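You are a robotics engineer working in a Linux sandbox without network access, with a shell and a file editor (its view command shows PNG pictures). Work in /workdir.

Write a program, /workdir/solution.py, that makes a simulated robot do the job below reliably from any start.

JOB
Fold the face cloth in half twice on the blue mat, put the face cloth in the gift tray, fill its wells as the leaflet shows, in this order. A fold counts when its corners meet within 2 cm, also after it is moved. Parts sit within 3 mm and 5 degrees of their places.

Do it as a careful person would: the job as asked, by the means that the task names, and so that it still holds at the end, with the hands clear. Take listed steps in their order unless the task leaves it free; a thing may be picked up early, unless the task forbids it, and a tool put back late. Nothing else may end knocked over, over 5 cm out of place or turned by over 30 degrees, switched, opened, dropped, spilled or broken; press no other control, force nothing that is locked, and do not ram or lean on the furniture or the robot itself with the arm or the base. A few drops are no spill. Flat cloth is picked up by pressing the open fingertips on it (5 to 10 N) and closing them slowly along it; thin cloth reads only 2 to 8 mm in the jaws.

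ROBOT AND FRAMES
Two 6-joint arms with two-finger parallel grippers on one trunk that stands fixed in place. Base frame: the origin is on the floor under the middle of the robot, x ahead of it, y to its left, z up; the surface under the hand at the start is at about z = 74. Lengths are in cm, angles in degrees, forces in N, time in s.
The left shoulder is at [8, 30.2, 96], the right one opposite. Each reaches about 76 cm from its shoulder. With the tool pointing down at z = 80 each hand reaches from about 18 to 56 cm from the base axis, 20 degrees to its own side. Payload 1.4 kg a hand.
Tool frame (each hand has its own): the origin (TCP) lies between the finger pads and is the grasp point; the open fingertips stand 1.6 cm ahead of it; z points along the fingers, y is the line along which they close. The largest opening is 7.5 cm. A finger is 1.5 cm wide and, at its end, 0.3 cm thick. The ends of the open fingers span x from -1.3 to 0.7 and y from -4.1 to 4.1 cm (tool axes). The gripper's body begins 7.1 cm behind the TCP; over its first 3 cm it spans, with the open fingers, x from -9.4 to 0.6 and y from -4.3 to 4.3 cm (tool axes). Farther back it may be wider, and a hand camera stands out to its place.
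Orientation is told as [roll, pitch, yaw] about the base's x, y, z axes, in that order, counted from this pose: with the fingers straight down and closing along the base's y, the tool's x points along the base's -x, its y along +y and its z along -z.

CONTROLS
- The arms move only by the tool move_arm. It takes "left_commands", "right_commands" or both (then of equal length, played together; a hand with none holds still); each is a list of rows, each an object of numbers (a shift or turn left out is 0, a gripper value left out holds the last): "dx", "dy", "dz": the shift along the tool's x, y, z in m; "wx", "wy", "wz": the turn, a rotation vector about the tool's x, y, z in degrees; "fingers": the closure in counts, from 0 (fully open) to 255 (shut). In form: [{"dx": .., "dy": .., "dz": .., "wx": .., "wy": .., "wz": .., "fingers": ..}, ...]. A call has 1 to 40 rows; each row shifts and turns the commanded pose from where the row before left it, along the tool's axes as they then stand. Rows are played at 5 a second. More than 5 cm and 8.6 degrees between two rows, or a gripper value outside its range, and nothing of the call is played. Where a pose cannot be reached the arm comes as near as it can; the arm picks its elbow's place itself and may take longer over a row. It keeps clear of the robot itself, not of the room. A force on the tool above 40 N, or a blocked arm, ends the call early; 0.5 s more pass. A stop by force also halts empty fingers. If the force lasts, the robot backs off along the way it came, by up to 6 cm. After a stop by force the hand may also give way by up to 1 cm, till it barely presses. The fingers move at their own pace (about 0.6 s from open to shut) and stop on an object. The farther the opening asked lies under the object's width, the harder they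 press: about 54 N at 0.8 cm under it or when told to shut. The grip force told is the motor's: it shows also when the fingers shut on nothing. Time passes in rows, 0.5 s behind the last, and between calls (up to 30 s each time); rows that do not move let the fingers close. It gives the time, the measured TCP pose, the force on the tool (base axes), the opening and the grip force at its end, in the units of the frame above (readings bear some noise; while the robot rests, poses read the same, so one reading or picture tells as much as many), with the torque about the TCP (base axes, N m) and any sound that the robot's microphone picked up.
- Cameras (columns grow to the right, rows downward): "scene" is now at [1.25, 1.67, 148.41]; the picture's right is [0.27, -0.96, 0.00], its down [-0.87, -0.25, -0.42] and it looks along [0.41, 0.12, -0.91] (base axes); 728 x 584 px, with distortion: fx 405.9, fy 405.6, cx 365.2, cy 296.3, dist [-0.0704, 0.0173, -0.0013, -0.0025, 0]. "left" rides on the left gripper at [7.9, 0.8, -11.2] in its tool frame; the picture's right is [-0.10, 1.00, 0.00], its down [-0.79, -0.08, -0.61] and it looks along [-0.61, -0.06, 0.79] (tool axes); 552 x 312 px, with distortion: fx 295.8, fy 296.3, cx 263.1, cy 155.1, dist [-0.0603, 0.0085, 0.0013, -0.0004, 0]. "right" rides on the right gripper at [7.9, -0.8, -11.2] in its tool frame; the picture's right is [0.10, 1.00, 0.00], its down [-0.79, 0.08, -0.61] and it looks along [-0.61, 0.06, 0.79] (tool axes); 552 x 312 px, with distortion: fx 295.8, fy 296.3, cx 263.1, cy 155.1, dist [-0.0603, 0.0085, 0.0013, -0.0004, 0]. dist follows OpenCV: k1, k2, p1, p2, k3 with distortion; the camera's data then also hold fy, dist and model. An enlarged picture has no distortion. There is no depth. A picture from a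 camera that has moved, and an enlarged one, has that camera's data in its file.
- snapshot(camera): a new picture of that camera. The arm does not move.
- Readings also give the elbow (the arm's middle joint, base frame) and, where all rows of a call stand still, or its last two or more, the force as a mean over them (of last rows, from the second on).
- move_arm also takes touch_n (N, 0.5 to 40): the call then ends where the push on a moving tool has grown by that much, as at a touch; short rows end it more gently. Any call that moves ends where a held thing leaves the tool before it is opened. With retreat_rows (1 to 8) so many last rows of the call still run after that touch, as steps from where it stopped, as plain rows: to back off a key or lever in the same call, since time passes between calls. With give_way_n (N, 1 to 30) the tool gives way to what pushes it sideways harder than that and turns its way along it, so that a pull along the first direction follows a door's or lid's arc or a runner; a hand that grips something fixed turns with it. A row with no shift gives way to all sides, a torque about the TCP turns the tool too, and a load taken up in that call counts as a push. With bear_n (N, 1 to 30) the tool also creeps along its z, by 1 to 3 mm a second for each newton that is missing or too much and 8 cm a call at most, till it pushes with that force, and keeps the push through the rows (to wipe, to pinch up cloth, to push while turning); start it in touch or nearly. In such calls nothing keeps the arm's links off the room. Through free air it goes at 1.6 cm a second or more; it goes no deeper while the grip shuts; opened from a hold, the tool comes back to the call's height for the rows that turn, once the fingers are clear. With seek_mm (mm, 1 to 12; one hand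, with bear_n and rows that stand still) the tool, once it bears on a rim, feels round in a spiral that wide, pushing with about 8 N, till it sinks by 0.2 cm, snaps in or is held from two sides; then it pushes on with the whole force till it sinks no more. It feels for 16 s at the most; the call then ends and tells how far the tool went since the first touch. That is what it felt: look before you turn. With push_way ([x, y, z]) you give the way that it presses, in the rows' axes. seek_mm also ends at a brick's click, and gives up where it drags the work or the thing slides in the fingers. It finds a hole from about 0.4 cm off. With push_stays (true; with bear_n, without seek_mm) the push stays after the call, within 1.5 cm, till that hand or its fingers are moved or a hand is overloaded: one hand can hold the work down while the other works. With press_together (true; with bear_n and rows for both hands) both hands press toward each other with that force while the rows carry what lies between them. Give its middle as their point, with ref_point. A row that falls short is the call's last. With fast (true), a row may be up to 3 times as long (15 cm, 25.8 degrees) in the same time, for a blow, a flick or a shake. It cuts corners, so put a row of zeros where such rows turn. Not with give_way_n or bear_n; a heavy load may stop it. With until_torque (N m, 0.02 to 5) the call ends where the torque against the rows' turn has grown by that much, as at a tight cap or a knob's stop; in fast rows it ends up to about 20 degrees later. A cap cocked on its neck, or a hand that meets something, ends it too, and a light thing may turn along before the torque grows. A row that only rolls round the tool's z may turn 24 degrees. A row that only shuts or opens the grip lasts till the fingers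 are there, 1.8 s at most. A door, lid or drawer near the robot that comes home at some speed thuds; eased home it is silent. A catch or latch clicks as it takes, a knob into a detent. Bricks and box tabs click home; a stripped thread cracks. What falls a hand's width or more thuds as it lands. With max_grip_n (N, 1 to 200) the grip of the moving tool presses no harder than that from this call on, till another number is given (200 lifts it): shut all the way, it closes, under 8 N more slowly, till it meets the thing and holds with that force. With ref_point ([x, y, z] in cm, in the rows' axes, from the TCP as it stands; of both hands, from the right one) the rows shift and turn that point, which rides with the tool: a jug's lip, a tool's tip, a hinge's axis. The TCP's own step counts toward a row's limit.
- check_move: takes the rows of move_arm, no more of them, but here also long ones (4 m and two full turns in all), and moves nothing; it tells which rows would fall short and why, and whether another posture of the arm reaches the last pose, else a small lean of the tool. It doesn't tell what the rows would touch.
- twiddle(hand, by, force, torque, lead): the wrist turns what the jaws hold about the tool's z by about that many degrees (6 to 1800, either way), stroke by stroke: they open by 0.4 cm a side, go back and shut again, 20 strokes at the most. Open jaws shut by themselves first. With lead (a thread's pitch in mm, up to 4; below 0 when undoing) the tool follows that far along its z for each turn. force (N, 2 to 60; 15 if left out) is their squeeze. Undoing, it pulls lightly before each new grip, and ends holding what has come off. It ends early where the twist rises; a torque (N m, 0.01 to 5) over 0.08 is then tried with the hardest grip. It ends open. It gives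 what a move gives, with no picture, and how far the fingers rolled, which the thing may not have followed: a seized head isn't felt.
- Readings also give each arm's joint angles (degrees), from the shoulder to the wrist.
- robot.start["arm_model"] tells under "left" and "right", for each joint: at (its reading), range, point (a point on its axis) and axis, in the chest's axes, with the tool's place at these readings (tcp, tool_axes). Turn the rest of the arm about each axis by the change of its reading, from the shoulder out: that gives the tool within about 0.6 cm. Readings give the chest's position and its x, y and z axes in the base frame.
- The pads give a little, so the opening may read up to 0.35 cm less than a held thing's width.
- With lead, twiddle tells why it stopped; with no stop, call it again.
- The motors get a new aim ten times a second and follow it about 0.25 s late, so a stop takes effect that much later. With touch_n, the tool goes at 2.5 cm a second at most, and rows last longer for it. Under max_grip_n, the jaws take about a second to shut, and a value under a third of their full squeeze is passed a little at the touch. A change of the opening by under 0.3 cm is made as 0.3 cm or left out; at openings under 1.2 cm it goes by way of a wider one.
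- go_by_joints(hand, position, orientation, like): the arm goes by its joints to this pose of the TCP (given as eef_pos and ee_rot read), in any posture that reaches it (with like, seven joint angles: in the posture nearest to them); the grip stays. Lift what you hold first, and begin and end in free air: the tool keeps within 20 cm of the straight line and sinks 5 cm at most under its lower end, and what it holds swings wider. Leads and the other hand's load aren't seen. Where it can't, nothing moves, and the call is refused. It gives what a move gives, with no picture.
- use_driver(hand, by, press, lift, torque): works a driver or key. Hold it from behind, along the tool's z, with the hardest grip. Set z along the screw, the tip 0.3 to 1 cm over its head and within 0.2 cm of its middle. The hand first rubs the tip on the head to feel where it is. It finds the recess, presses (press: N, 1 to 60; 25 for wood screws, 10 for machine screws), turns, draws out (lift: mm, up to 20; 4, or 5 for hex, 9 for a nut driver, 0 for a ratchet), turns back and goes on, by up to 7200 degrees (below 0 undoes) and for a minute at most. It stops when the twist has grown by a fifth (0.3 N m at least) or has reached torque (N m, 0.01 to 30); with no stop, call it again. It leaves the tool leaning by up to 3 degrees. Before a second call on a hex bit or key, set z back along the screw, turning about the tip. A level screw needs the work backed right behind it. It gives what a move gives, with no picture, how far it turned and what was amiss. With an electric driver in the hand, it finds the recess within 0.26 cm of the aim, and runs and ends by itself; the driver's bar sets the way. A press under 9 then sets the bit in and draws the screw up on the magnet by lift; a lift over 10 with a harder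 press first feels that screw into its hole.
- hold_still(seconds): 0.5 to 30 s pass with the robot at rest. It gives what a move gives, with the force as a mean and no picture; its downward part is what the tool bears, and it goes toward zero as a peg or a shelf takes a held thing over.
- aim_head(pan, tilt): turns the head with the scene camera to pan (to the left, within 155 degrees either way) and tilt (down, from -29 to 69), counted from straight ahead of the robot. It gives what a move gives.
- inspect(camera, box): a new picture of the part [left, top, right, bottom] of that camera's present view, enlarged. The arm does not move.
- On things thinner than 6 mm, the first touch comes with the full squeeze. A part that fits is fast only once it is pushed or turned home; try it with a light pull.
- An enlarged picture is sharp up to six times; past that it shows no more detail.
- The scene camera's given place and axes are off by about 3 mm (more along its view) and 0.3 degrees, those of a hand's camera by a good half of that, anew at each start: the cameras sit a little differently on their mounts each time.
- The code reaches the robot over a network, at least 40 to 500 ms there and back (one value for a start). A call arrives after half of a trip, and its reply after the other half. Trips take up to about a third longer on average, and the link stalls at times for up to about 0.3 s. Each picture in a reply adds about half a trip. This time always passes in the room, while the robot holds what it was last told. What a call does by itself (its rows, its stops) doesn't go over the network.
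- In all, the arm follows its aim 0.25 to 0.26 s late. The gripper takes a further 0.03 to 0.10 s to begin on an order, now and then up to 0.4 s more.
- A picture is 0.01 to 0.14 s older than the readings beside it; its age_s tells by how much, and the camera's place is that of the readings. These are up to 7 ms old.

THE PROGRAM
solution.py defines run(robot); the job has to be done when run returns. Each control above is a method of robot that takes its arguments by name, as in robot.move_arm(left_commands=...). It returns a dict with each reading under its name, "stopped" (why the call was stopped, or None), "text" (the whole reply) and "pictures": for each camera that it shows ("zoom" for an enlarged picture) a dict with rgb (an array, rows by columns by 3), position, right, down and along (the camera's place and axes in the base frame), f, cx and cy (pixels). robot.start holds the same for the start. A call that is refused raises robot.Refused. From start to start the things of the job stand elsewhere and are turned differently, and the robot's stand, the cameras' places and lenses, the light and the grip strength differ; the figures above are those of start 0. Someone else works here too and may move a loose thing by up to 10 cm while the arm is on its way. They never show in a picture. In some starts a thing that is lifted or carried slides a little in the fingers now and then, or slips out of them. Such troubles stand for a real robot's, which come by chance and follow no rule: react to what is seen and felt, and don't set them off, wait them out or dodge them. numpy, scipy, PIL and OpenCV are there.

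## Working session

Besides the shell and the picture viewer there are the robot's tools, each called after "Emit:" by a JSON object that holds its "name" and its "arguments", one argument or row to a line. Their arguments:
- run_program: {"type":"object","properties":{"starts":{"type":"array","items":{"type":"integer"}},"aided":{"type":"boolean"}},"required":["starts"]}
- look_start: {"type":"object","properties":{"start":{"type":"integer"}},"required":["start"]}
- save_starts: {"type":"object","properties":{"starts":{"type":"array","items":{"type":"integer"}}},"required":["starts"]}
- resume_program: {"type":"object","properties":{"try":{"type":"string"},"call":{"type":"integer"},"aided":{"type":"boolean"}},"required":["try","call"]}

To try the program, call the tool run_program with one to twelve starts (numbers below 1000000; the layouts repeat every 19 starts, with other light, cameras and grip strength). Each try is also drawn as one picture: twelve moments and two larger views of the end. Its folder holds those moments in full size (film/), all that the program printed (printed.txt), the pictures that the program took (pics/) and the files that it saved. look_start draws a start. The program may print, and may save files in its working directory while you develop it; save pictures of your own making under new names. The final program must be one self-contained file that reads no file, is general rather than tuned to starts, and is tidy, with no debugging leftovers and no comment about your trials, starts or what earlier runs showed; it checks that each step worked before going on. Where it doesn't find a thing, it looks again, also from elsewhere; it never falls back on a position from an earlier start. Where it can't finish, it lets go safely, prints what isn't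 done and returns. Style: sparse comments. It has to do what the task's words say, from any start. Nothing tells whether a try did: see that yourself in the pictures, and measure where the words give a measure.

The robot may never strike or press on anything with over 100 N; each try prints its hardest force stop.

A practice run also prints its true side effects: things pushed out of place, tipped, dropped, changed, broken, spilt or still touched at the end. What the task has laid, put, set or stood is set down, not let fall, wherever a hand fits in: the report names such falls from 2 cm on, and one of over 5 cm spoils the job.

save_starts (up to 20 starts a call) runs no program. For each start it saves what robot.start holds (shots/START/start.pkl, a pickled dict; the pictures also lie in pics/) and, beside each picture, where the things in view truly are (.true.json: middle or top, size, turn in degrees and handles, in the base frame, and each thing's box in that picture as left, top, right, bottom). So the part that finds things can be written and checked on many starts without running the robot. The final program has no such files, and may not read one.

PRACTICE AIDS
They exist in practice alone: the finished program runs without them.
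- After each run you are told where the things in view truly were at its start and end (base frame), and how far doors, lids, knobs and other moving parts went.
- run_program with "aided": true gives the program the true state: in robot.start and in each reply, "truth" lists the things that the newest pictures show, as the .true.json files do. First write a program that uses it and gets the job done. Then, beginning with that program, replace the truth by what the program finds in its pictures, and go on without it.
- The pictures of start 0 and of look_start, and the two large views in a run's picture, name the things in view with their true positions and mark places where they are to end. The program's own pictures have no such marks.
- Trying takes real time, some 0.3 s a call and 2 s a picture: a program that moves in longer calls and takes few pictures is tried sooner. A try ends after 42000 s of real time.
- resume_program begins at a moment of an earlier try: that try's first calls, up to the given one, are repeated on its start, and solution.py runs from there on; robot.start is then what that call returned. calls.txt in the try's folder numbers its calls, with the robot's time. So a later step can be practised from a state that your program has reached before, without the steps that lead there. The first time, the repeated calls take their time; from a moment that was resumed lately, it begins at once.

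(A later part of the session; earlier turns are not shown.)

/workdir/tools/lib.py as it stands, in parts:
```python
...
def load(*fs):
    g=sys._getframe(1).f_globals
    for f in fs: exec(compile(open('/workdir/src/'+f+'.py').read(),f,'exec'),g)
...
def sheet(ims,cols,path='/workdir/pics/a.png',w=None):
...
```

```bash
cd /workdir && cat src/a_geom.py src/b_kin.py src/c_motion.py exp/common.py
```

```text
import cv2
import numpy as np
from scipy import ndimage as ndi
from scipy.optimize import least_squares
from scipy.spatial.transform import Rotation

UP = np.array([0.0, 0.0, 1.0])
DOWN_POSE = np.diag([-1.0, 1.0, -1.0])


def unit(v):
    v = np.asarray(v, float)
    return v / max(np.linalg.norm(v), 1e-9)


def dist(a, b):
    return float(np.linalg.norm(np.asarray(a, float) - np.asarray(b, float)))


def wrap(angle, period=360.0):
    return (angle + period / 2) % period - period / 2


def heading(v):
    return float(np.degrees(np.arctan2(v[1], v[0])))


def way(angle):
    a = np.radians(angle)
    return np.array([np.cos(a), np.sin(a), 0.0])


def at(xy, z):
    return np.array([xy[0], xy[1], z], float)


def turn(axis, angle):
    return Rotation.from_rotvec(unit(axis) * np.radians(angle)).as_matrix()


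def from_rotvec(v):
    return Rotation.from_rotvec(np.radians(v)).as_matrix()


def to_rotvec(R):
    return np.degrees(Rotation.from_matrix(R).as_rotvec())


def from_rpy(rpy):
    return Rotation.from_euler('xyz', rpy, degrees=True).as_matrix() @ DOWN_POSE


def to_rpy(R):
    return Rotation.from_matrix(R @ DOWN_POSE).as_euler('xyz', degrees=True)


class View:
    """A picture with its camera."""

    def __init__(self, pic):
        self.rgb = pic['rgb']
        self.pos = np.array(pic['position'], float)
        u, _, vt = np.linalg.svd(np.array([pic['right'], pic['down'], pic['along']], float).T)
        self.R = u @ vt
        self.f = np.array([pic['f'], pic.get('fy', pic['f'])], float)
        self.c = np.array([pic['cx'], pic['cy']], float)
        self.dist = np.array(pic.get('dist', np.zeros(5)), float)
        self.h, self.w = self.rgb.shape[:2]

    def _distort(self, x, y):
        k1, k2, p1, p2, k3 = self.dist
        r2 = np.minimum(x * x + y * y, 2.0)
        k = 1 + r2 * (k1 + r2 * (k2 + r2 * k3))
        return (x * k + 2 * p1 * x * y + p2 * (r2 + 2 * x * x),
                y * k + p1 * (r2 + 2 * y * y) + 2 * p2 * x * y)

    def project(self, points):
        q = (np.asarray(points, float) - self.pos) @ self.R
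        z = np.maximum(q[..., 2], 1e-3)
        return np.stack(self._distort(q[..., 0] / z, q[..., 1] / z), -1) * self.f + self.c

    def rays(self, px):
        n = (np.asarray(px, float) - self.c) / self.f
        p = n.copy()
        for _ in range(6 if self.dist.any() else 0):
            p += n - np.stack(self._distort(p[..., 0], p[..., 1]), -1)
        return np.concatenate([p, np.ones_like(p[..., :1])], -1) @ self.R.T

    def on_level(self, px, z):
        d = self.rays(px)
        return self.pos + d * ((z - self.pos[2]) / np.minimum(d[..., 2], -1e-3))[..., None]


class Kinematics:
    """Closed-form joint angles of one arm, with the link sizes taken from the robot's arm model."""

    def __init__(self, model, chest):
        pts = np.array(model['point'], float) + chest
        axes = np.array(model['axis'], float)
        q = np.array(model['at'], float)
        tcp = np.array(model['tcp'], float) + chest
        tool = np.array(model['tool_axes'], float).T
        self.limits = np.array(model['range'], float)[[0, 1, 3, 4, 5, 6]]
        self.sign = np.sign(axes[0][2])
        self.base = pts[0][:2]
        self.shoulder = np.array([dist(pts[1][:2], self.base), pts[1][2]])
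        self.upper, self.fore = dist(pts[1], pts[3]), dist(pts[3], pts[4])
        fore = pts[4] - pts[3]
        self.crook = q[1] + q[3] - np.degrees(np.arctan2(fore @ way(self.sign * q[0]), fore[2]))
        wrist = pts[5] + axes[5] * ((pts[6] - pts[5]) @ axes[5])
        self.link = dist(wrist, pts[4])
        self.wrist = tool.T @ (wrist - tcp)

    def joints(self, p, R):
        """Joint angles and the elbow's place; the elbow angle goes below its range beyond reach."""
        w = p + R @ self.wrist
        az = heading(w[:2] - self.base)
        out, side = way(az), way(az + 90)
        z = R[:, 2]
        pitch = np.arctan2(z @ out, z[2]) % (2 * np.pi)
        bend = np.degrees(np.arcsin(np.clip(z @ side, -1, 1)))
        r = dist(w[:2], self.base) - self.link * np.sin(pitch) - self.shoulder[0]
        h = w[2] - self.link * np.cos(pitch) - self.shoulder[1]
        span = np.hypot(r, h)
        cos = (span ** 2 - self.upper ** 2 - self.fore ** 2) / (2 * self.upper * self.fore)
        elbow = np.arccos(np.clip(cos, -1, 1))
        lift = np.arctan2(r, h) - np.arctan2(self.fore * np.sin(elbow), self.upper + self.fore * np.cos(elbow))
        q2, q3 = np.degrees(lift), np.degrees(elbow) + self.crook
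        across = unit(side - z * (side @ z))
        roll = np.degrees(np.arctan2(np.cross(across, R[:, 1]) @ z, across @ R[:, 1]))
        q = np.array([self.sign * az, q2, q3, np.degrees(pitch) - q2 - q3,
                      90 + self.sign * -bend, self.sign * roll])
        return q, span

    def margin(self, p, R):
        """How far, in degrees, the nearest joint is from its end; below zero when out of reach."""
        q, span = self.joints(p, R)
        room = np.minimum(q - self.limits[:, 0], self.limits[:, 1] - q).min()
        return min(room, 6.0 * (self.upper + self.fore - 1.0 - span))


class Hand:
    def __init__(self, name, start):
        self.name = name
        self.side = 1 if name == 'left' else -1
        self.kin = Kinematics(start['arm_model'][name], np.array(start['chest position'], float))
        self.read(start)
        self.resync()
        self.width = self.opening

    def read(self, reply):
        n = self.name
        self.p = np.array(reply[n + '_eef_pos'], float)
        self.R = from_rpy(reply[n + '_ee_rot'])
        self.force = np.array(reply[n + '_force'], float)
        self.opening = float(reply[n + '_opening'])

    def resync(self):
        self.aim_p, self.aim_R = self.p.copy(), self.R.copy()


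def counts(width):
    return int(round(255 * (1 - np.clip(width, 0, 7.5) / 7.5)))


class Body:
    """The robot's calls, with the commanded poses kept track of."""

    def __init__(self, robot):
        self.robot = robot
        self.left, self.right = Hand('left', robot.start), Hand('right', robot.start)
        self.hands = (self.left, self.right)
        self.last = robot.start

    def note(self, reply):
        self.last = reply
        for h in self.hands:
            h.read(reply)
        return reply

    def play(self, tracks, **options):
        """Plays {hand: [(place, axes, width), ...]}, one entry a row. False if it ended early."""
        length = max(len(t) for t in tracks.values())
        for first in range(0, length, 40):
            rows = {}
            for h, track in tracks.items():
                rows[h.name + '_commands'] = out = []
                for i in range(first, min(first + 40, length)):
                    p, R, width = track[min(i, len(track) - 1)]
                    row = dict(zip(('dx', 'dy', 'dz'), (h.aim_R.T @ (p - h.aim_p) / 100).tolist()))
                    row.update(zip(('wx', 'wy', 'wz'), to_rotvec(h.aim_R.T @ R).tolist()))
                    if width is not None:
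                        row['fingers'], h.width = counts(width), width
                    h.aim_p, h.aim_R = np.array(p, float), R
                    out.append(row)
            reply = self.note(self.robot.move_arm(**rows, **options))
            if reply['stopped'] or any('out of reach' in key for key in reply):
                for h in tracks:
                    h.resync()
                return False
        return True

    def move(self, paths, step=3.5, spin=8.0, **options):
        """Straight lines through {hand: [(place, axes), ...]}; the hands keep step with each other."""
        tracks = {h: [] for h in paths}
        now = {h: (h.aim_p, h.aim_R) for h in paths}
        for k in range(max(len(p) for p in paths.values())):
            goal = {h: paths[h][min(k, len(paths[h]) - 1)] for h in paths}
            spins = {h: to_rotvec(goal[h][1] @ now[h][1].T) for h in paths}
            n = max(max(dist(goal[h][0], now[h][0]) / step, np.linalg.norm(spins[h]) / spin) for h in paths)
            n = max(1, int(np.ceil(n - 1e-6)))
            for h in paths:
                (p, R), q = now[h], np.asarray(goal[h][0], float)
                tracks[h] += [(p + (q - p) * i / n, from_rotvec(spins[h] * i / n) @ R, None) for i in range(1, n + 1)]
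                now[h] = (q, goal[h][1])
        return self.play(tracks, **options)

    def go(self, hand, p, R=None, **options):
        return self.move({hand: [(p, hand.aim_R if R is None else R)]}, **options)

    def jaws(self, hands, width, rows=1, **options):
        return self.play({h: [(h.aim_p, h.aim_R, w) for w in np.linspace(h.width, width, rows + 1)[1:]]
                          for h in hands}, **options)

    def head(self, pan, tilt):
        self.robot.aim_head(pan=float(pan), tilt=float(tilt))

    def snap(self, camera):
        reply = self.robot.snapshot(camera=camera)
        self.seen = reply
        return View(reply['pictures'][camera])

    def zoom(self, view, points, pad=6, camera='scene'):
        px = view.project(np.asarray(points, float).reshape(-1, 3))
        lo = np.clip(px.min(0) - pad, 0, [view.w - 20, view.h - 20])
        hi = np.clip(px.max(0) + pad, lo + 19, [view.w - 1, view.h - 1])
        box = [int(lo[0]), int(lo[1]), int(hi[0]), int(hi[1])]
        return View(self.robot.inspect(camera=camera, box=box)['pictures']['zoom'])


def grip_axes(yaw, lean=0.0, tip=0.0):
    """Fingers down, turned by yaw; lean swings them along the pads, tip across them."""
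    return turn(UP, yaw) @ turn([0, 1, 0], -lean) @ turn([1, 0, 0], tip) @ DOWN_POSE

import pickle,time
from PIL import Image
np.set_printoptions(precision=1,suppress=True,linewidth=170)
def truth(b,name='face cloth'):
    for t in b.last.get('truth',[]):
        if t['name']==name and 'centre' in t: return t
def show(b,tag=''):
    t=truth(b)
    print(tag,'t=%.0f'%b.last['time'],*(f"{h.name[0]} {h.p} Fz{h.force[2]} op{h.opening}" for h in b.hands if h.p[2]<94 or h.opening<1.5),b.last['stopped'] or '',[k for k in b.last if 'out of reach' in k] or '')
    if t: print('      C',str(t['own_corners']).replace(', ',','),'open',t.get('lies_open'),'top',t['top_z'],{k:v for k,v in t.items() if k not in('name','centre','corners','top_z','own_corners','lies_open')} or '')
def tip_low(R,w=7.5):
    return -min((R@np.array([x,y,1.6]))[2] for x in(-.6,.3) for y in(-w/2-.3,w/2+.3))
def body(robot):
    s=robot.start
    if 'arm_model' not in s: s['arm_model']=ARM_MODEL
    b=Body(robot)
    for h in b.hands:
        if h.opening<1.5: h.width=0
    return b
ARM_MODEL= {'left': {'at': [-7.2, 15.17, 0.0, 92.04, 72.65, 90.25, -7.48], 'range': [[-148.0, 173.0], [-88.0, 118.0], [0.0, 0.0], [2.0, 175.0], [-88.0, 88.0], [2.0, 178.0], [-118.0, 118.0]], 'point': [[6.0, 30.0, -4.09], [7.98, 30.25, 0.0], [7.98, 30.25, 0.0], [14.84, 31.11, 25.48], [39.82, 34.27, 23.96], [43.76, 34.77, 16.57], [39.85, 34.29, 13.03]], 'axis': [[0.0, 0.0, -1.0], [-0.1253, 0.9921, 0.0], [0.0, 0.0, 0.0], [-0.1253, 0.9921, 0.0], [-0.1253, 0.9921, 0.0], [0.9921, 0.1253, 0.0025], [-0.0019, -0.0046, 1.0]], 'slides': [False, False, False, False, False, False, False], 'tcp': [35.47, 34.37, -0.08], 'tool_axes': [[-1.0, 0.0049, -0.0019], [0.0049, 1.0, 0.0046], [0.0019, 0.0046, -1.0]]}, 'right': {'at': [49.86, 28.6, 0.0, 73.27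, 77.72, 89.64, 49.62], 'range': [[-148.0, 173.0], [-88.0, 118.0], [0.0, 0.0], [2.0, 175.0], [-88.0, 88.0], [2.0, 178.0], [-118.0, 118.0]], 'point': [[6.0, -30.0, -4.09], [7.29, -28.47, 0.0], [7.29, -28.47, 0.0], [15.43, -18.81, 23.18], [31.68, 0.46, 24.01], [34.27, 3.52, 16.64], [31.72, 0.54, 13.08]], 'axis': [[0.0, 0.0, 1.0], [-0.7645, 0.6446, 0.0], [0.0, 0.0, 0.0], [-0.7645, 0.6446, 0.0], [-0.7645, 0.6446, 0.0], [-0.6446, -0.7645, -0.0072], [-0.0001, 0.0096, -1.0]], 'slides': [False, False, False, False, False, False, False], 'tcp': [27.32, 0.64, -0.01], 'tool_axes': [[-1.0, -0.0042, 0.0001], [-0.0042, 0.9999, 0.0096], [-0.0001, 0.0096, -1.0]]}}
T0=time.time()
def rt(): return 'real %.0f'%(time.time()-T0)
def corners(b): return np.array(truth(b)['own_corners'])
def pinch(b,h,inner,inward,w,lean=0,flip=False,force=6,rows=8,keep=1.):
    """inner: where the inner finger lands; inward: heading from the edge into the cloth"""
    d=way(inward); yaw=inward+(90 if flip else -90); yaw=wrap(yaw)
    R=grip_axes(yaw,lean)
    off=-(R@np.array([-.3,0,1.6])); off[2]=0
    p=at(inner,0)-d*w/2+off
    z=74+tip_low(R,w)
    b.jaws([h],w)
    b.move({h:[(at(p,z+8),R),(at(p,z+2),R)]})
    dn=(R.T@-UP).tolist()
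    b.play({h:[(h.aim_p,R,None)]*6},bear_n=force,push_way=dn);show(b,'bear');print(b.last['text'].split('\n')[-1])
    h.aim_p=at(h.aim_p,h.p[2])
    b.snap(h.name)
    b.play({h:[(h.aim_p+d*keep*(w-x)/2,R,x) for x in np.linspace(w,0,rows+1)[1:]]+[(h.aim_p+d*keep*w/2,R,0)]*2},bear_n=force,push_way=dn);show(b,'closed');print(b.last['text'].split('\n')[-1],rt())
    h.aim_p=at(h.aim_p,h.p[2])
    b.snap(h.name)
    return R
def tool_at(point,R,w,which):
    """TCP that puts the fingertip on the tool's y side `which` at point"""
    return point-R@np.array([-.3,which*w/2,1.6])
def pinch2(b,h,edge,inward,w,out=1.,tip=12,lean=0,flip=False,force=6,rows=8,keep=1.,slide=0,pics=True):
    d=way(inward);n=np.cross(UP,d); yaw=wrap(inward+(90 if flip else -90))
    R=turn(n,-tip)@grip_axes(yaw,lean)
    s=1 if R[:,1]@d<0 else -1   # outer finger's side
    o=at(edge,74.1)-d*out
    p=tool_at(o,R,w,s)
    b.jaws([h],w)
    b.move({h:[(p+UP*8,R),(p+UP*.8,R)]})
    dn=(R.T@-UP).tolist()
    b.play({h:[(h.aim_p,R,None)]*12},bear_n=force,push_way=dn);show(b,'bear want z %.1f'%p[2])
    h.aim_p=at(h.aim_p,h.p[2]);o[2]+=h.p[2]-p[2]
    if pics: b.snap(h.name)
    tr=[]
    if slide:
        tr+=[(tool_at(o+d*x,R,w,s),R,None) for x in np.linspace(0,slide,6)[1:]];o=o+d*slide
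    tr+=[(tool_at(o+d*keep*(w-x)*np.cos(np.radians(tip)),R,x,s),R,x) for x in np.linspace(w,0,rows+1)[1:]]
    tr=tr+tr[-1:]*2; tr=[(p_,R_,tr[max(i-1,0)][2] if i else None) for i,(p_,R_,_) in enumerate(tr)]
    b.play({h:tr},bear_n=force,push_way=dn);show(b,'closed '+rt())
    h.aim_p=at(h.aim_p,h.p[2])
    if pics: b.snap(h.name)
    return R
```

```bash
cd /workdir && cat exp/e3.py exp/e4.py exp/e5.py exp/survey.py tools/build.sh tools/lib.py tools/sh.py; ls runs/008_start8 runs/011_start0 runs/010_start8
```

```text
def run(robot):
    print(list(robot.start))
    b=body(robot);L,R=b.hands
    sc=b.snap('scene')
    Rr,Rl=grip_axes(90,30),grip_axes(-90,30)
    def both(pts,**k): b.move({L:[([x,19,z],Rl) for x,z in pts],R:[([x,-5,z],Rr) for x,z in pts]},**k);show(b,str(pts[-1]))
    both([(26,105),(25,101)],step=2)
    both([(29,97)],step=1.5)
    both([(34,92)],step=1.5)
    both([(38,88)],step=1.5)
    b.zoom(sc,[[20,-12,74],[20,26,74],[42,-12,90],[42,26,90]])
    both([(44,82),(49,78),(50,76)],step=1.5)
    b.zoom(sc,[[20,-12,74],[20,26,74],[55,-12,74],[55,26,74]])
    b.jaws([L,R],3);show(b,'open')
    both([(51,84)])
    b.move({L:[([22,48,98],grip_axes(0))],R:[([25,-25,96],grip_axes(0))]});show(b,'end')
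    b.zoom(sc,[[20,-12,74],[20,26,74],[55,-12,74],[55,26,74]])

def run(robot):
    b=body(robot);L,R=b.hands
    sc=b.snap('scene');box=[[22,-9,74],[22,26,74],[44,-9,74],[44,26,74]]
    C=corners(b)
    def both(pts,tip,**k):
        Rr,Rl=turn([0,1,0],-tip)@grip_axes(90,30),turn([0,1,0],-tip)@grip_axes(-90,20)
        b.move({L:[([x+2.2,19+2.4*f,z],Rl) for x,z,f in pts],R:[([x,-5+2.2*f,z],Rr) for x,z,f in pts]},**k);show(b,str(pts[-1])+rt())
    both([(46,81,0),(39,85,.5)],10,step=2)
    both([(32,81,1),(27.5,77,1)],25,step=2)
    b.zoom(sc,box);b.snap('left');b.snap('right')
    b.jaws([L,R],3);show(b,'open')
    b.snap('left');b.snap('right')
    both([(25,81,1),(25,88,1)],15,step=2)
    b.move({L:[([22,48,98],grip_axes(0))],R:[([25,-25,96],grip_axes(0))]});show(b,'end'+rt())
    b.zoom(sc,box)
    C=corners(b)
    e=(C[0]+C[3])/2;f=(C[1]+C[2])/2;d=unit(at(f-e,0));n=np.cross(UP,d)
    mid=e+n*6
    Rg=pinch(b,L,mid+d*3,heading(d),5.5,lean=0,flip=True)
    p=L.aim_p.copy()
    b.move({L:[(p+d*3+UP*5,Rg)]},step=1.5);show(b,'up')
    b.snap('left');b.zoom(sc,box)
    b.move({L:[(p+d*10.5+UP*9,Rg)]},step=1.5);show(b,'up')
    R2=turn(n,25)@Rg
    b.move({L:[(p+d*17+UP*6,R2),(at(f+n*6-d*2.5,77.8),R2)]},step=1.5);show(b,'down')
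    b.snap('left');b.zoom(sc,box)
    b.jaws([L],3.5);show(b,'open');b.snap('left')
    b.move({L:[(L.aim_p+d*2+UP*4,R2),(L.aim_p+UP*12,Rg)]},step=2);show(b,'up')
    b.snap('left')
    b.move({L:[([25,40,96],grip_axes(0))]});show(b,'end'+rt())
    b.zoom(sc,box)

def run(robot):
    b=body(robot);L,R=b.hands
    sc=b.snap('scene');box=[[22,-9,74],[22,26,74],[44,-9,74],[44,26,74]]
    C=corners(b)
    e=(C[0]+C[3])/2;f=(C[1]+C[2])/2;d=unit(at(f-e,0));n=np.cross(UP,d)
    a=3.5
    mid=e+n*a
    Rg=pinch2(b,L,mid,heading(d),3.5,out=1,tip=4,flip=True,keep=1,force=9)
    p=L.aim_p.copy()
    b.move({L:[(p+d*3+UP*5,Rg)]},step=1.5);show(b,'up')
    b.snap('left');b.zoom(sc,box)
    if L.opening<.2: return
    b.move({L:[(p+d*10.5+UP*10,Rg)]},step=1.5);show(b,'up');b.zoom(sc,box)
    R2=turn(n,25)@grip_axes(heading(d)+90,12)
    b.move({L:[(p+d*17+UP*7,R2),(tool_at(at(f+n*a-d*2.5,76.3),R2,0,0),R2)]},step=1.5);show(b,'down')
    b.snap('left')
    b.jaws([L],3);show(b,'open');b.snap('left')
    b.move({L:[(L.aim_p+d*2+UP*1,R2),(L.aim_p+d*2+UP*8,Rg)]},step=2);show(b,'up')
    b.move({L:[([25,40,96],grip_axes(0))]});show(b,'end'+rt())
    b.zoom(sc,box)

def run(robot):
    b=body(robot);L,R=b.hands
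    tr={}
    for h,az,r,z in((L,102,33,99),(R,-35,24,98)):
        a0=heading(h.p[:2]-h.kin.base);r0=dist(h.p[:2],h.kin.base)
        tr[h]=[(at(h.kin.base,h.p[2]+(z-h.p[2])*t)+way(a0+(az-a0)*t)*(r0+(r-r0)*t),grip_axes(az*t)) for t in np.linspace(0,1,7)[1:]]
    b.move(tr,step=4.5,spin=8.4);show(b,'park')
    b.head(24,58);sc=b.snap('scene');T=b.seen['truth']
    out={'truth':T,'scene':sc.__dict__}
    out['goods']=b.zoom(sc,[[16,24,74],[58,24,80],[16,76,74],[58,76,80]]).__dict__
    for t in T:
        if 'centre' not in t or t['name'] in('gift set leaflet','goods board'): continue
        c=np.array(t['centre']);r={'gift tray':16,'face cloth':14}.get(t['name'],5)
        out[t['name']]=b.zoom(sc,[c+[x*r,y*r*(.8 if r==16 else 1),0] for x in(-1,1) for y in(-1,1)],pad=8).__dict__
    pickle.dump(out,open('survey.pkl','wb'));print(rt(),time.time())
#!/bin/bash
# usage: build.sh files...   (concatenate into solution.py)
cd /workdir; cat "$@" > solution.py; python3 -m py_compile solution.py && wc -l solution.py
import json,pickle,glob,os,sys
from PIL import Image
def load(*fs):
    g=sys._getframe(1).f_globals
    for f in fs: exec(compile(open('/workdir/src/'+f+'.py').read(),f,'exec'),g)
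def pic(path):
    import numpy as np
    d=json.load(open(path.replace('.png','.json'))); d['rgb']=np.array(Image.open(path).convert('RGB')); return d
def sheet(ims,cols,path='/workdir/pics/a.png',w=None):
    import numpy as np
    ims=[Image.fromarray(np.asarray(i)) if not isinstance(i,Image.Image) else i for i in ims]
    if w: ims=[i.resize((w,int(i.height*w/i.width)),Image.LANCZOS) for i in ims]
    W=max(i.width for i in ims);rows=[ims[k:k+cols] for k in range(0,len(ims),cols)]
    H=[max(i.height for i in r) for r in rows]
    S=Image.new('RGB',(W*min(cols,len(ims)),sum(H)))
    for j,r in enumerate(rows):
        for k,i in enumerate(r): S.paste(i,(W*k,sum(H[:j])))
    S.save(path)
def asview(d,V):
    v=V.__new__(V); v.__dict__.update(d); return v
import sys; sys.path.insert(0,'/workdir/tools')
from lib import *
# sh.py runprefix cols width [first last] : contact sheet of a run's pictures
d=sorted(glob.glob('/workdir/runs/'+sys.argv[1]+'*'))[-1]
f=[x for x in sorted(glob.glob(d+'/pics/*.png')) if not os.path.basename(x).startswith('000')]
if len(sys.argv)>4: f=eval('f['+sys.argv[4]+']') if ':' in sys.argv[4] else [f[int(i)] for i in sys.argv[4].split(',')]
print([os.path.basename(x)[:-4] for x in f])
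sheet([Image.open(x).convert('RGB') for x in f],int(sys.argv[2]),w=int(sys.argv[3]))
runs/008_start8:
calls.txt
film.png
printed.txt
solution.py

runs/010_start8:
calls.txt
film.png
printed.txt
solution.py

runs/011_start0:
calls.txt
film
film.png
pics
printed.txt
solution.py
survey.pkl
```

```bash
cd /workdir && cat exp/e2.py; cat tools/t3.py; ls start0/pics pics
```

```text
def run(robot):
    b=Body(robot);L,R=b.hands
    C=np.array(truth(b)['own_corners'])
    rot=heading(C[3]-C[2])-heading(np.array([9.6,21.1]))
    b.move({L:[([22,48,98],grip_axes(0))],R:[([25,-25,96],grip_axes(0))]})
    b.head(10,62); sc=b.snap('scene')
    yr,yl=18+rot,-97+rot
    pr=C[2]+way(yr)*2+way(yr+90)*1.5; pl=C[3]+way(yl)*2+way(yl-90)*1.5
    Rr,Rl=grip_axes(yr,20),grip_axes(yl,20)
    b.jaws([L,R],5)
    b.move({L:[(at(pl,88),Rl),(at(pl,77.5),Rl)],R:[(at(pr,88),Rr),(at(pr,77.5),Rr)]});show(b,'above')
    z=74+tip_low(Rr)-.4
    b.move({L:[(at(pl,z),Rl)],R:[(at(pr,z),Rr)]},step=1);show(b,'pressed')
    b.snap('left');b.snap('right')
    b.jaws([L,R],0,10);show(b,'closed')
    b.snap('left');b.snap('right')
    b.move({L:[(at(pl,80),Rl)],R:[(at(pr,80),Rr)]},step=2);show(b,'lift')
    b.snap('left');b.snap('right')
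    Rr,Rl=grip_axes(90,30),grip_axes(-90,30)
    b.move({L:[([35,17,95],Rl),([33,19,106],Rl)],R:[([33,-5,95],Rr),([33,-5,106],Rr)]},step=2);show(b,'hang')
    b.snap('left');b.snap('right');b.zoom(sc,[[33,-12,110],[33,26,110],[33,-12,74],[33,26,74]])
import sys; sys.path.insert(0,'tools')
from lib import *
load('a_geom'); np.set_printoptions(precision=2,suppress=True,linewidth=160)
L=pickle.load(open('runs/005_start0/log.pkl','rb'))
views=[View(pic('runs/004_start0/pics/011_zoom.png')),View(pic('runs/004_start0/pics/012_zoom.png'))]+[View(L[k][2]) for k in (0,1,2,3,4,5,6,7,8)]
# params: foam z, 3 circles (u,v,r), 2 rects (u,v,hu,hv)
G0=np.array([1.7, 12.4,6.2,1.8, 12.4,0.3,2.55, 12.4,-6,2.15, 6.6,4.75,1.35,3.3, 6.6,-4.65,1.45,3.7])
def contours(G):
    out=[]
    a=np.linspace(0,2*np.pi,48,endpoint=False)
    for k in range(3):
        u,v,r=G[1+3*k:4+3*k]; out.append((np.c_[u+r*np.cos(a),v+r*np.sin(a)],np.c_[-np.sin(a),np.cos(a)]))
    for k in range(2):
        u,v,hu,hv=G[10+4*k:14+4*k]; P=[];T=[]
        c=np.array([[-1,-1],[1,-1],[1,1],[-1,1]])
        for i in range(4):
            for t in np.linspace(.08,.92,6 if i%2==0 else 14):
                P.append((c[i]*(1-t)+c[(i+1)%4]*t)*[hu,hv]+[u,v]);T.append((c[(i+1)%4]-c[i])/2)
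        out.append((np.array(P),np.array(T)))
    return out
def inside(G,k,q):
    if k<3: u,v,r=G[1+3*k:4+3*k]; return np.hypot(q[:,0]-u,q[:,1]-v)<r-.05
    u,v,hu,hv=G[10+4*(k-3):14+4*(k-3)]; return (abs(q[:,0]-u)<hu-.03)&(abs(q[:,1]-v)<hv-.03)
def model(G):
    P=[];T=[]
    for p,t in contours(G):
        for z in (G[0],.5): P.append(np.c_[p,np.full(len(p),z)]);T.append(np.c_[t,0*t[:,0]])
    c=np.array([[-16.5,-10],[16.5,-10],[16.5,10],[-16.5,10]])
    for z in (2.8,0):
      for i in range(4):
        t=np.linspace(.04,.96,30)[:,None];P.append(np.c_[c[i]*(1-t)+c[(i+1)%4]*t,np.full(30,z)]);T.append(np.tile(at(unit(c[(i+1)%4]-c[i]),0),(30,1)))
    return np.vstack(P),np.vstack(T)
def visible(G,eye):
    out=[]
    for k,(p,t) in enumerate(contours(G)):
        for z,z2 in ((G[0],.5),(.5,G[0])):
            q=eye[:2]+(p-eye[:2])*(z2-eye[2])/(z-eye[2]); out.append(inside(G,k,q))
    c=np.array([[-16.5,-10],[16.5,-10],[16.5,10],[-16.5,10]])
    for z in (2.8,0):
      for i in range(4):
        t=unit(c[(i+1)%4]-c[i]);n=np.array([t[1],-t[0]]);f=(eye[:2]-c[i])@n>0
        out.append(np.full(30,f!=(z>0)))
    return np.concatenate(out)
def world(P,x): return (P@turn(UP,x[2]).T+[x[0],x[1],74])
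X=np.array([43.5,-9.1,5.])
def corr(P,y,v):  # camera error: rotate about camera
    return (P-v.pos-y[3:])@from_rotvec(y[:3])+v.pos
def hits(v,P,T,reach):
    a=v.project(P);b=v.project(P+.01*T);t=b-a;t/=np.linalg.norm(t,axis=1)[:,None];n=np.c_[t[:,1],-t[:,0]]
    s=np.arange(-reach,reach+.01,.5); q=a[:,None]+n[:,None]*s[None,:,None]
    im=v.rgb.astype('f4'); w=cv2.GaussianBlur(im[...,0]-im[...,2],(0,0),.8)
    pr=cv2.remap(w,q[...,0].astype('f4'),q[...,1].astype('f4'),cv2.INTER_LINEAR)
    g=-np.gradient(pr,axis=1); k=g[:,1:-1].argmax(1)+1;i=np.arange(len(k))
    d=.5*(g[i,k-1]-g[i,k+1])/np.minimum(g[i,k-1]-2*g[i,k]+g[i,k+1],-1e-6)
    ok=(g[i,k]>3)&(a[:,0]>reach+2)&(a[:,0]<v.w-reach-2)&(a[:,1]>reach+2)&(a[:,1]<v.h-reach-2)&(abs(d)<1)
    off=s[k]+.5*d
    return a+n*off[:,None],n,ok
Y=np.zeros((len(views),6));G=G0.copy()
def sgn(v,P,T):
    return 1
# coarse search for hand cams over rotation
from itertools import product
def score(v,y):
    P,T=model(G);eye=turn(UP,-X[2])@(v.pos-[X[0],X[1],74]);vis=visible(G,eye)
    Pw=corr(world(P[vis],X),y,v);Tw=T[vis]@turn(UP,X[2]).T
    a=v.project(Pw);t=v.project(Pw+.01*Tw)-a;t/=np.linalg.norm(t,axis=1)[:,None];n=np.c_[t[:,1],-t[:,0]]
    f=lambda q:cv2.remap(v.wm,q[:,:1].astype('f4'),q[:,1:].astype('f4'),cv2.INTER_LINEAR)
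    return np.clip(f(a+3*n)-f(a-3*n),-40,40).sum()
for j,v in enumerate(views):
    im=v.rgb.astype('f4'); v.wm=cv2.GaussianBlur(im[...,0]-im[...,2],(0,0),2)
    if j<2: continue
    best=max(((score(v,np.r_[r,0,0,0]),r) for r in product(np.arange(-6,6.1,1.5),repeat=3)))
    Y[j,:3]=best[1]
def flip(T): return -T
for it,reach in enumerate((12,9,6,4,3,3)):
    obs=[]
    for j,v in enumerate(views):
        P,T=model(G);eye=turn(UP,-X[2])@(v.pos+Y[j,3:]-[X[0],X[1],74]);vis=visible(G,eye)
        h,n,ok=hits(v,corr(world(P,X),Y[j],v),-T@turn(UP,X[2]).T,reach*(2 if j<2 else 1)); obs.append((h,n,ok&vis))
    def res(x):
        g=x[:len(G)] if it>1 else G;y=x[len(G):].reshape(-1,6);P=world(model(g)[0],X);o=[]
        for j,v in enumerate(views):
            h,n,ok=obs[j];o.append(((v.project(corr(P[ok],y[j],v))-h[ok])*n[ok]).sum(1))
        return np.concatenate(o+[y.ravel()*.02,(x[:len(G)]-G0)*.01])
    r=least_squares(res,np.r_[G,Y.ravel()],loss='cauchy',f_scale=max(.5,reach/5),max_nfev=15)
    G=r.x[:len(G)];Y=r.x[len(G):].reshape(-1,6);print(np.median(abs(r.fun)),[o[2].sum() for o in obs])
print(G);print(Y[:2])
for j in range(2,len(views)):
    r=L[j-2][1];p=np.array(r['right_eef_pos']);v=views[j]
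    pt=from_rotvec(Y[j,:3])@(p-v.pos)+v.pos+Y[j,3:]
    print(p,r['right_ee_rot'],'rot',Y[j,:3],'tool',from_rpy(r['right_ee_rot']).T@Y[j,:3],'dTCP',pt-p,r['right_joint angles'])
ims=[]
for j,v in enumerate(views):
    im=v.rgb.copy();P=v.project(corr(world(model(G)[0],X),Y[j],v))[obs[j][2]]
    for q in P: cv2.circle(im,tuple(np.round(q).astype(int)),1,(0,255,0),-1)
    ims.append(im)
sheet(ims[1:7],3)
pics:
a.png
b.png
m0.png
m12.png
m18.png
m6.png

start0/pics:
000_left.json
000_left.png
000_right.json
000_right.png
000_scene.json
000_scene.png
```

```bash
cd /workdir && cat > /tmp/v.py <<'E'
import sys; sys.path.insert(0,'tools')
from lib import *
load('a_geom')
ims=[]
for n in (0,5):
    d=pickle.load(open(f'data/survey{n}.pkl','rb'))
    ims+= [d['scene']['rgb'],d['face cloth']['rgb']]
sheet(ims,2)
for t in d['truth']: print(t)
E
python3 /tmp/v.py; cat runs/011_start0/printed.txt | tail -30
```

```text
{'name': 'face cloth', 'centre': [34.0, 16.0, 76.2], 'corners': [[31.4, 3.5, 75.0], [36.9, 3.9, 74.6], [44.2, 21.4, 74.4], [30.2, 26.0, 76.5]], 'top_z': 79.8, 'own_corners': [[36.6, 23.2, 74.4], [28.7, 16.7, 74.3], [31.8, 3.0, 76.2], [44.2, 21.4, 74.4]], 'lies_open': 0.34}
{'name': 'blue mat', 'top': [52.2, 22.0, 74.0], 'size': [100.0, 75.5], 'yaw': 90.0}
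{'name': 'gift tray', 'top': [32.3, -7.3, 74.5], 'size': [18.8, 18.8], 'yaw': 86.0}
{'name': 'gift tray', 'centre': [38.8, -7.8, 75.4], 'size': [20.0, 33.0, 2.8], 'yaw': -94.0, 'tilt': 0, 'foot_top_z': [74.0, 76.8]}
{'name': 'bath oil bottle', 'centre': [24.4, 37.4, 77.8], 'size': [3.2, 3.2, 7.6], 'yaw': -69.0, 'tilt': 0, 'foot_top_z': [74.0, 81.6]}
{'name': 'balm tin', 'centre': [37.2, 38.7, 75.4], 'size': [4.6, 4.6, 2.8], 'yaw': -76.0, 'tilt': 0, 'foot_top_z': [74.0, 76.8]}
{'name': 'bath fizzer', 'centre': [20.2, 68.6, 76.1], 'size': [3.8, 3.8, 3.2], 'yaw': -158.0, 'tilt': 19, 'foot_top_z': [73.7, 78.4]}
{'name': 'lilac soap', 'centre': [41.8, 60.8, 77.2], 'size': [6.4, 2.4, 4.6], 'yaw': -74.0, 'tilt': 0, 'foot_top_z': [74.9, 79.5]}
{'name': 'nail brush', 'centre': [43.9, 47.4, 76.6], 'size': [7.2, 2.6, 3.5], 'yaw': 7.0, 'tilt': 0, 'foot_top_z': [74.9, 78.4]}
{'name': 'goods board', 'centre': [33.8, 57.7, 74.4], 'size': [19.0, 27.0, 0.9], 'yaw': -98.0, 'tilt': 0, 'foot_top_z': [74.0, 74.9]}
park t=4  
      C [[46.9,34.5,74.4],[40.1,27.3,74.3],[44.8,13.0,74.3],[54.4,34.1,74.4]] open 0.34 top 79.8 
real 32 1798508264.489485
```

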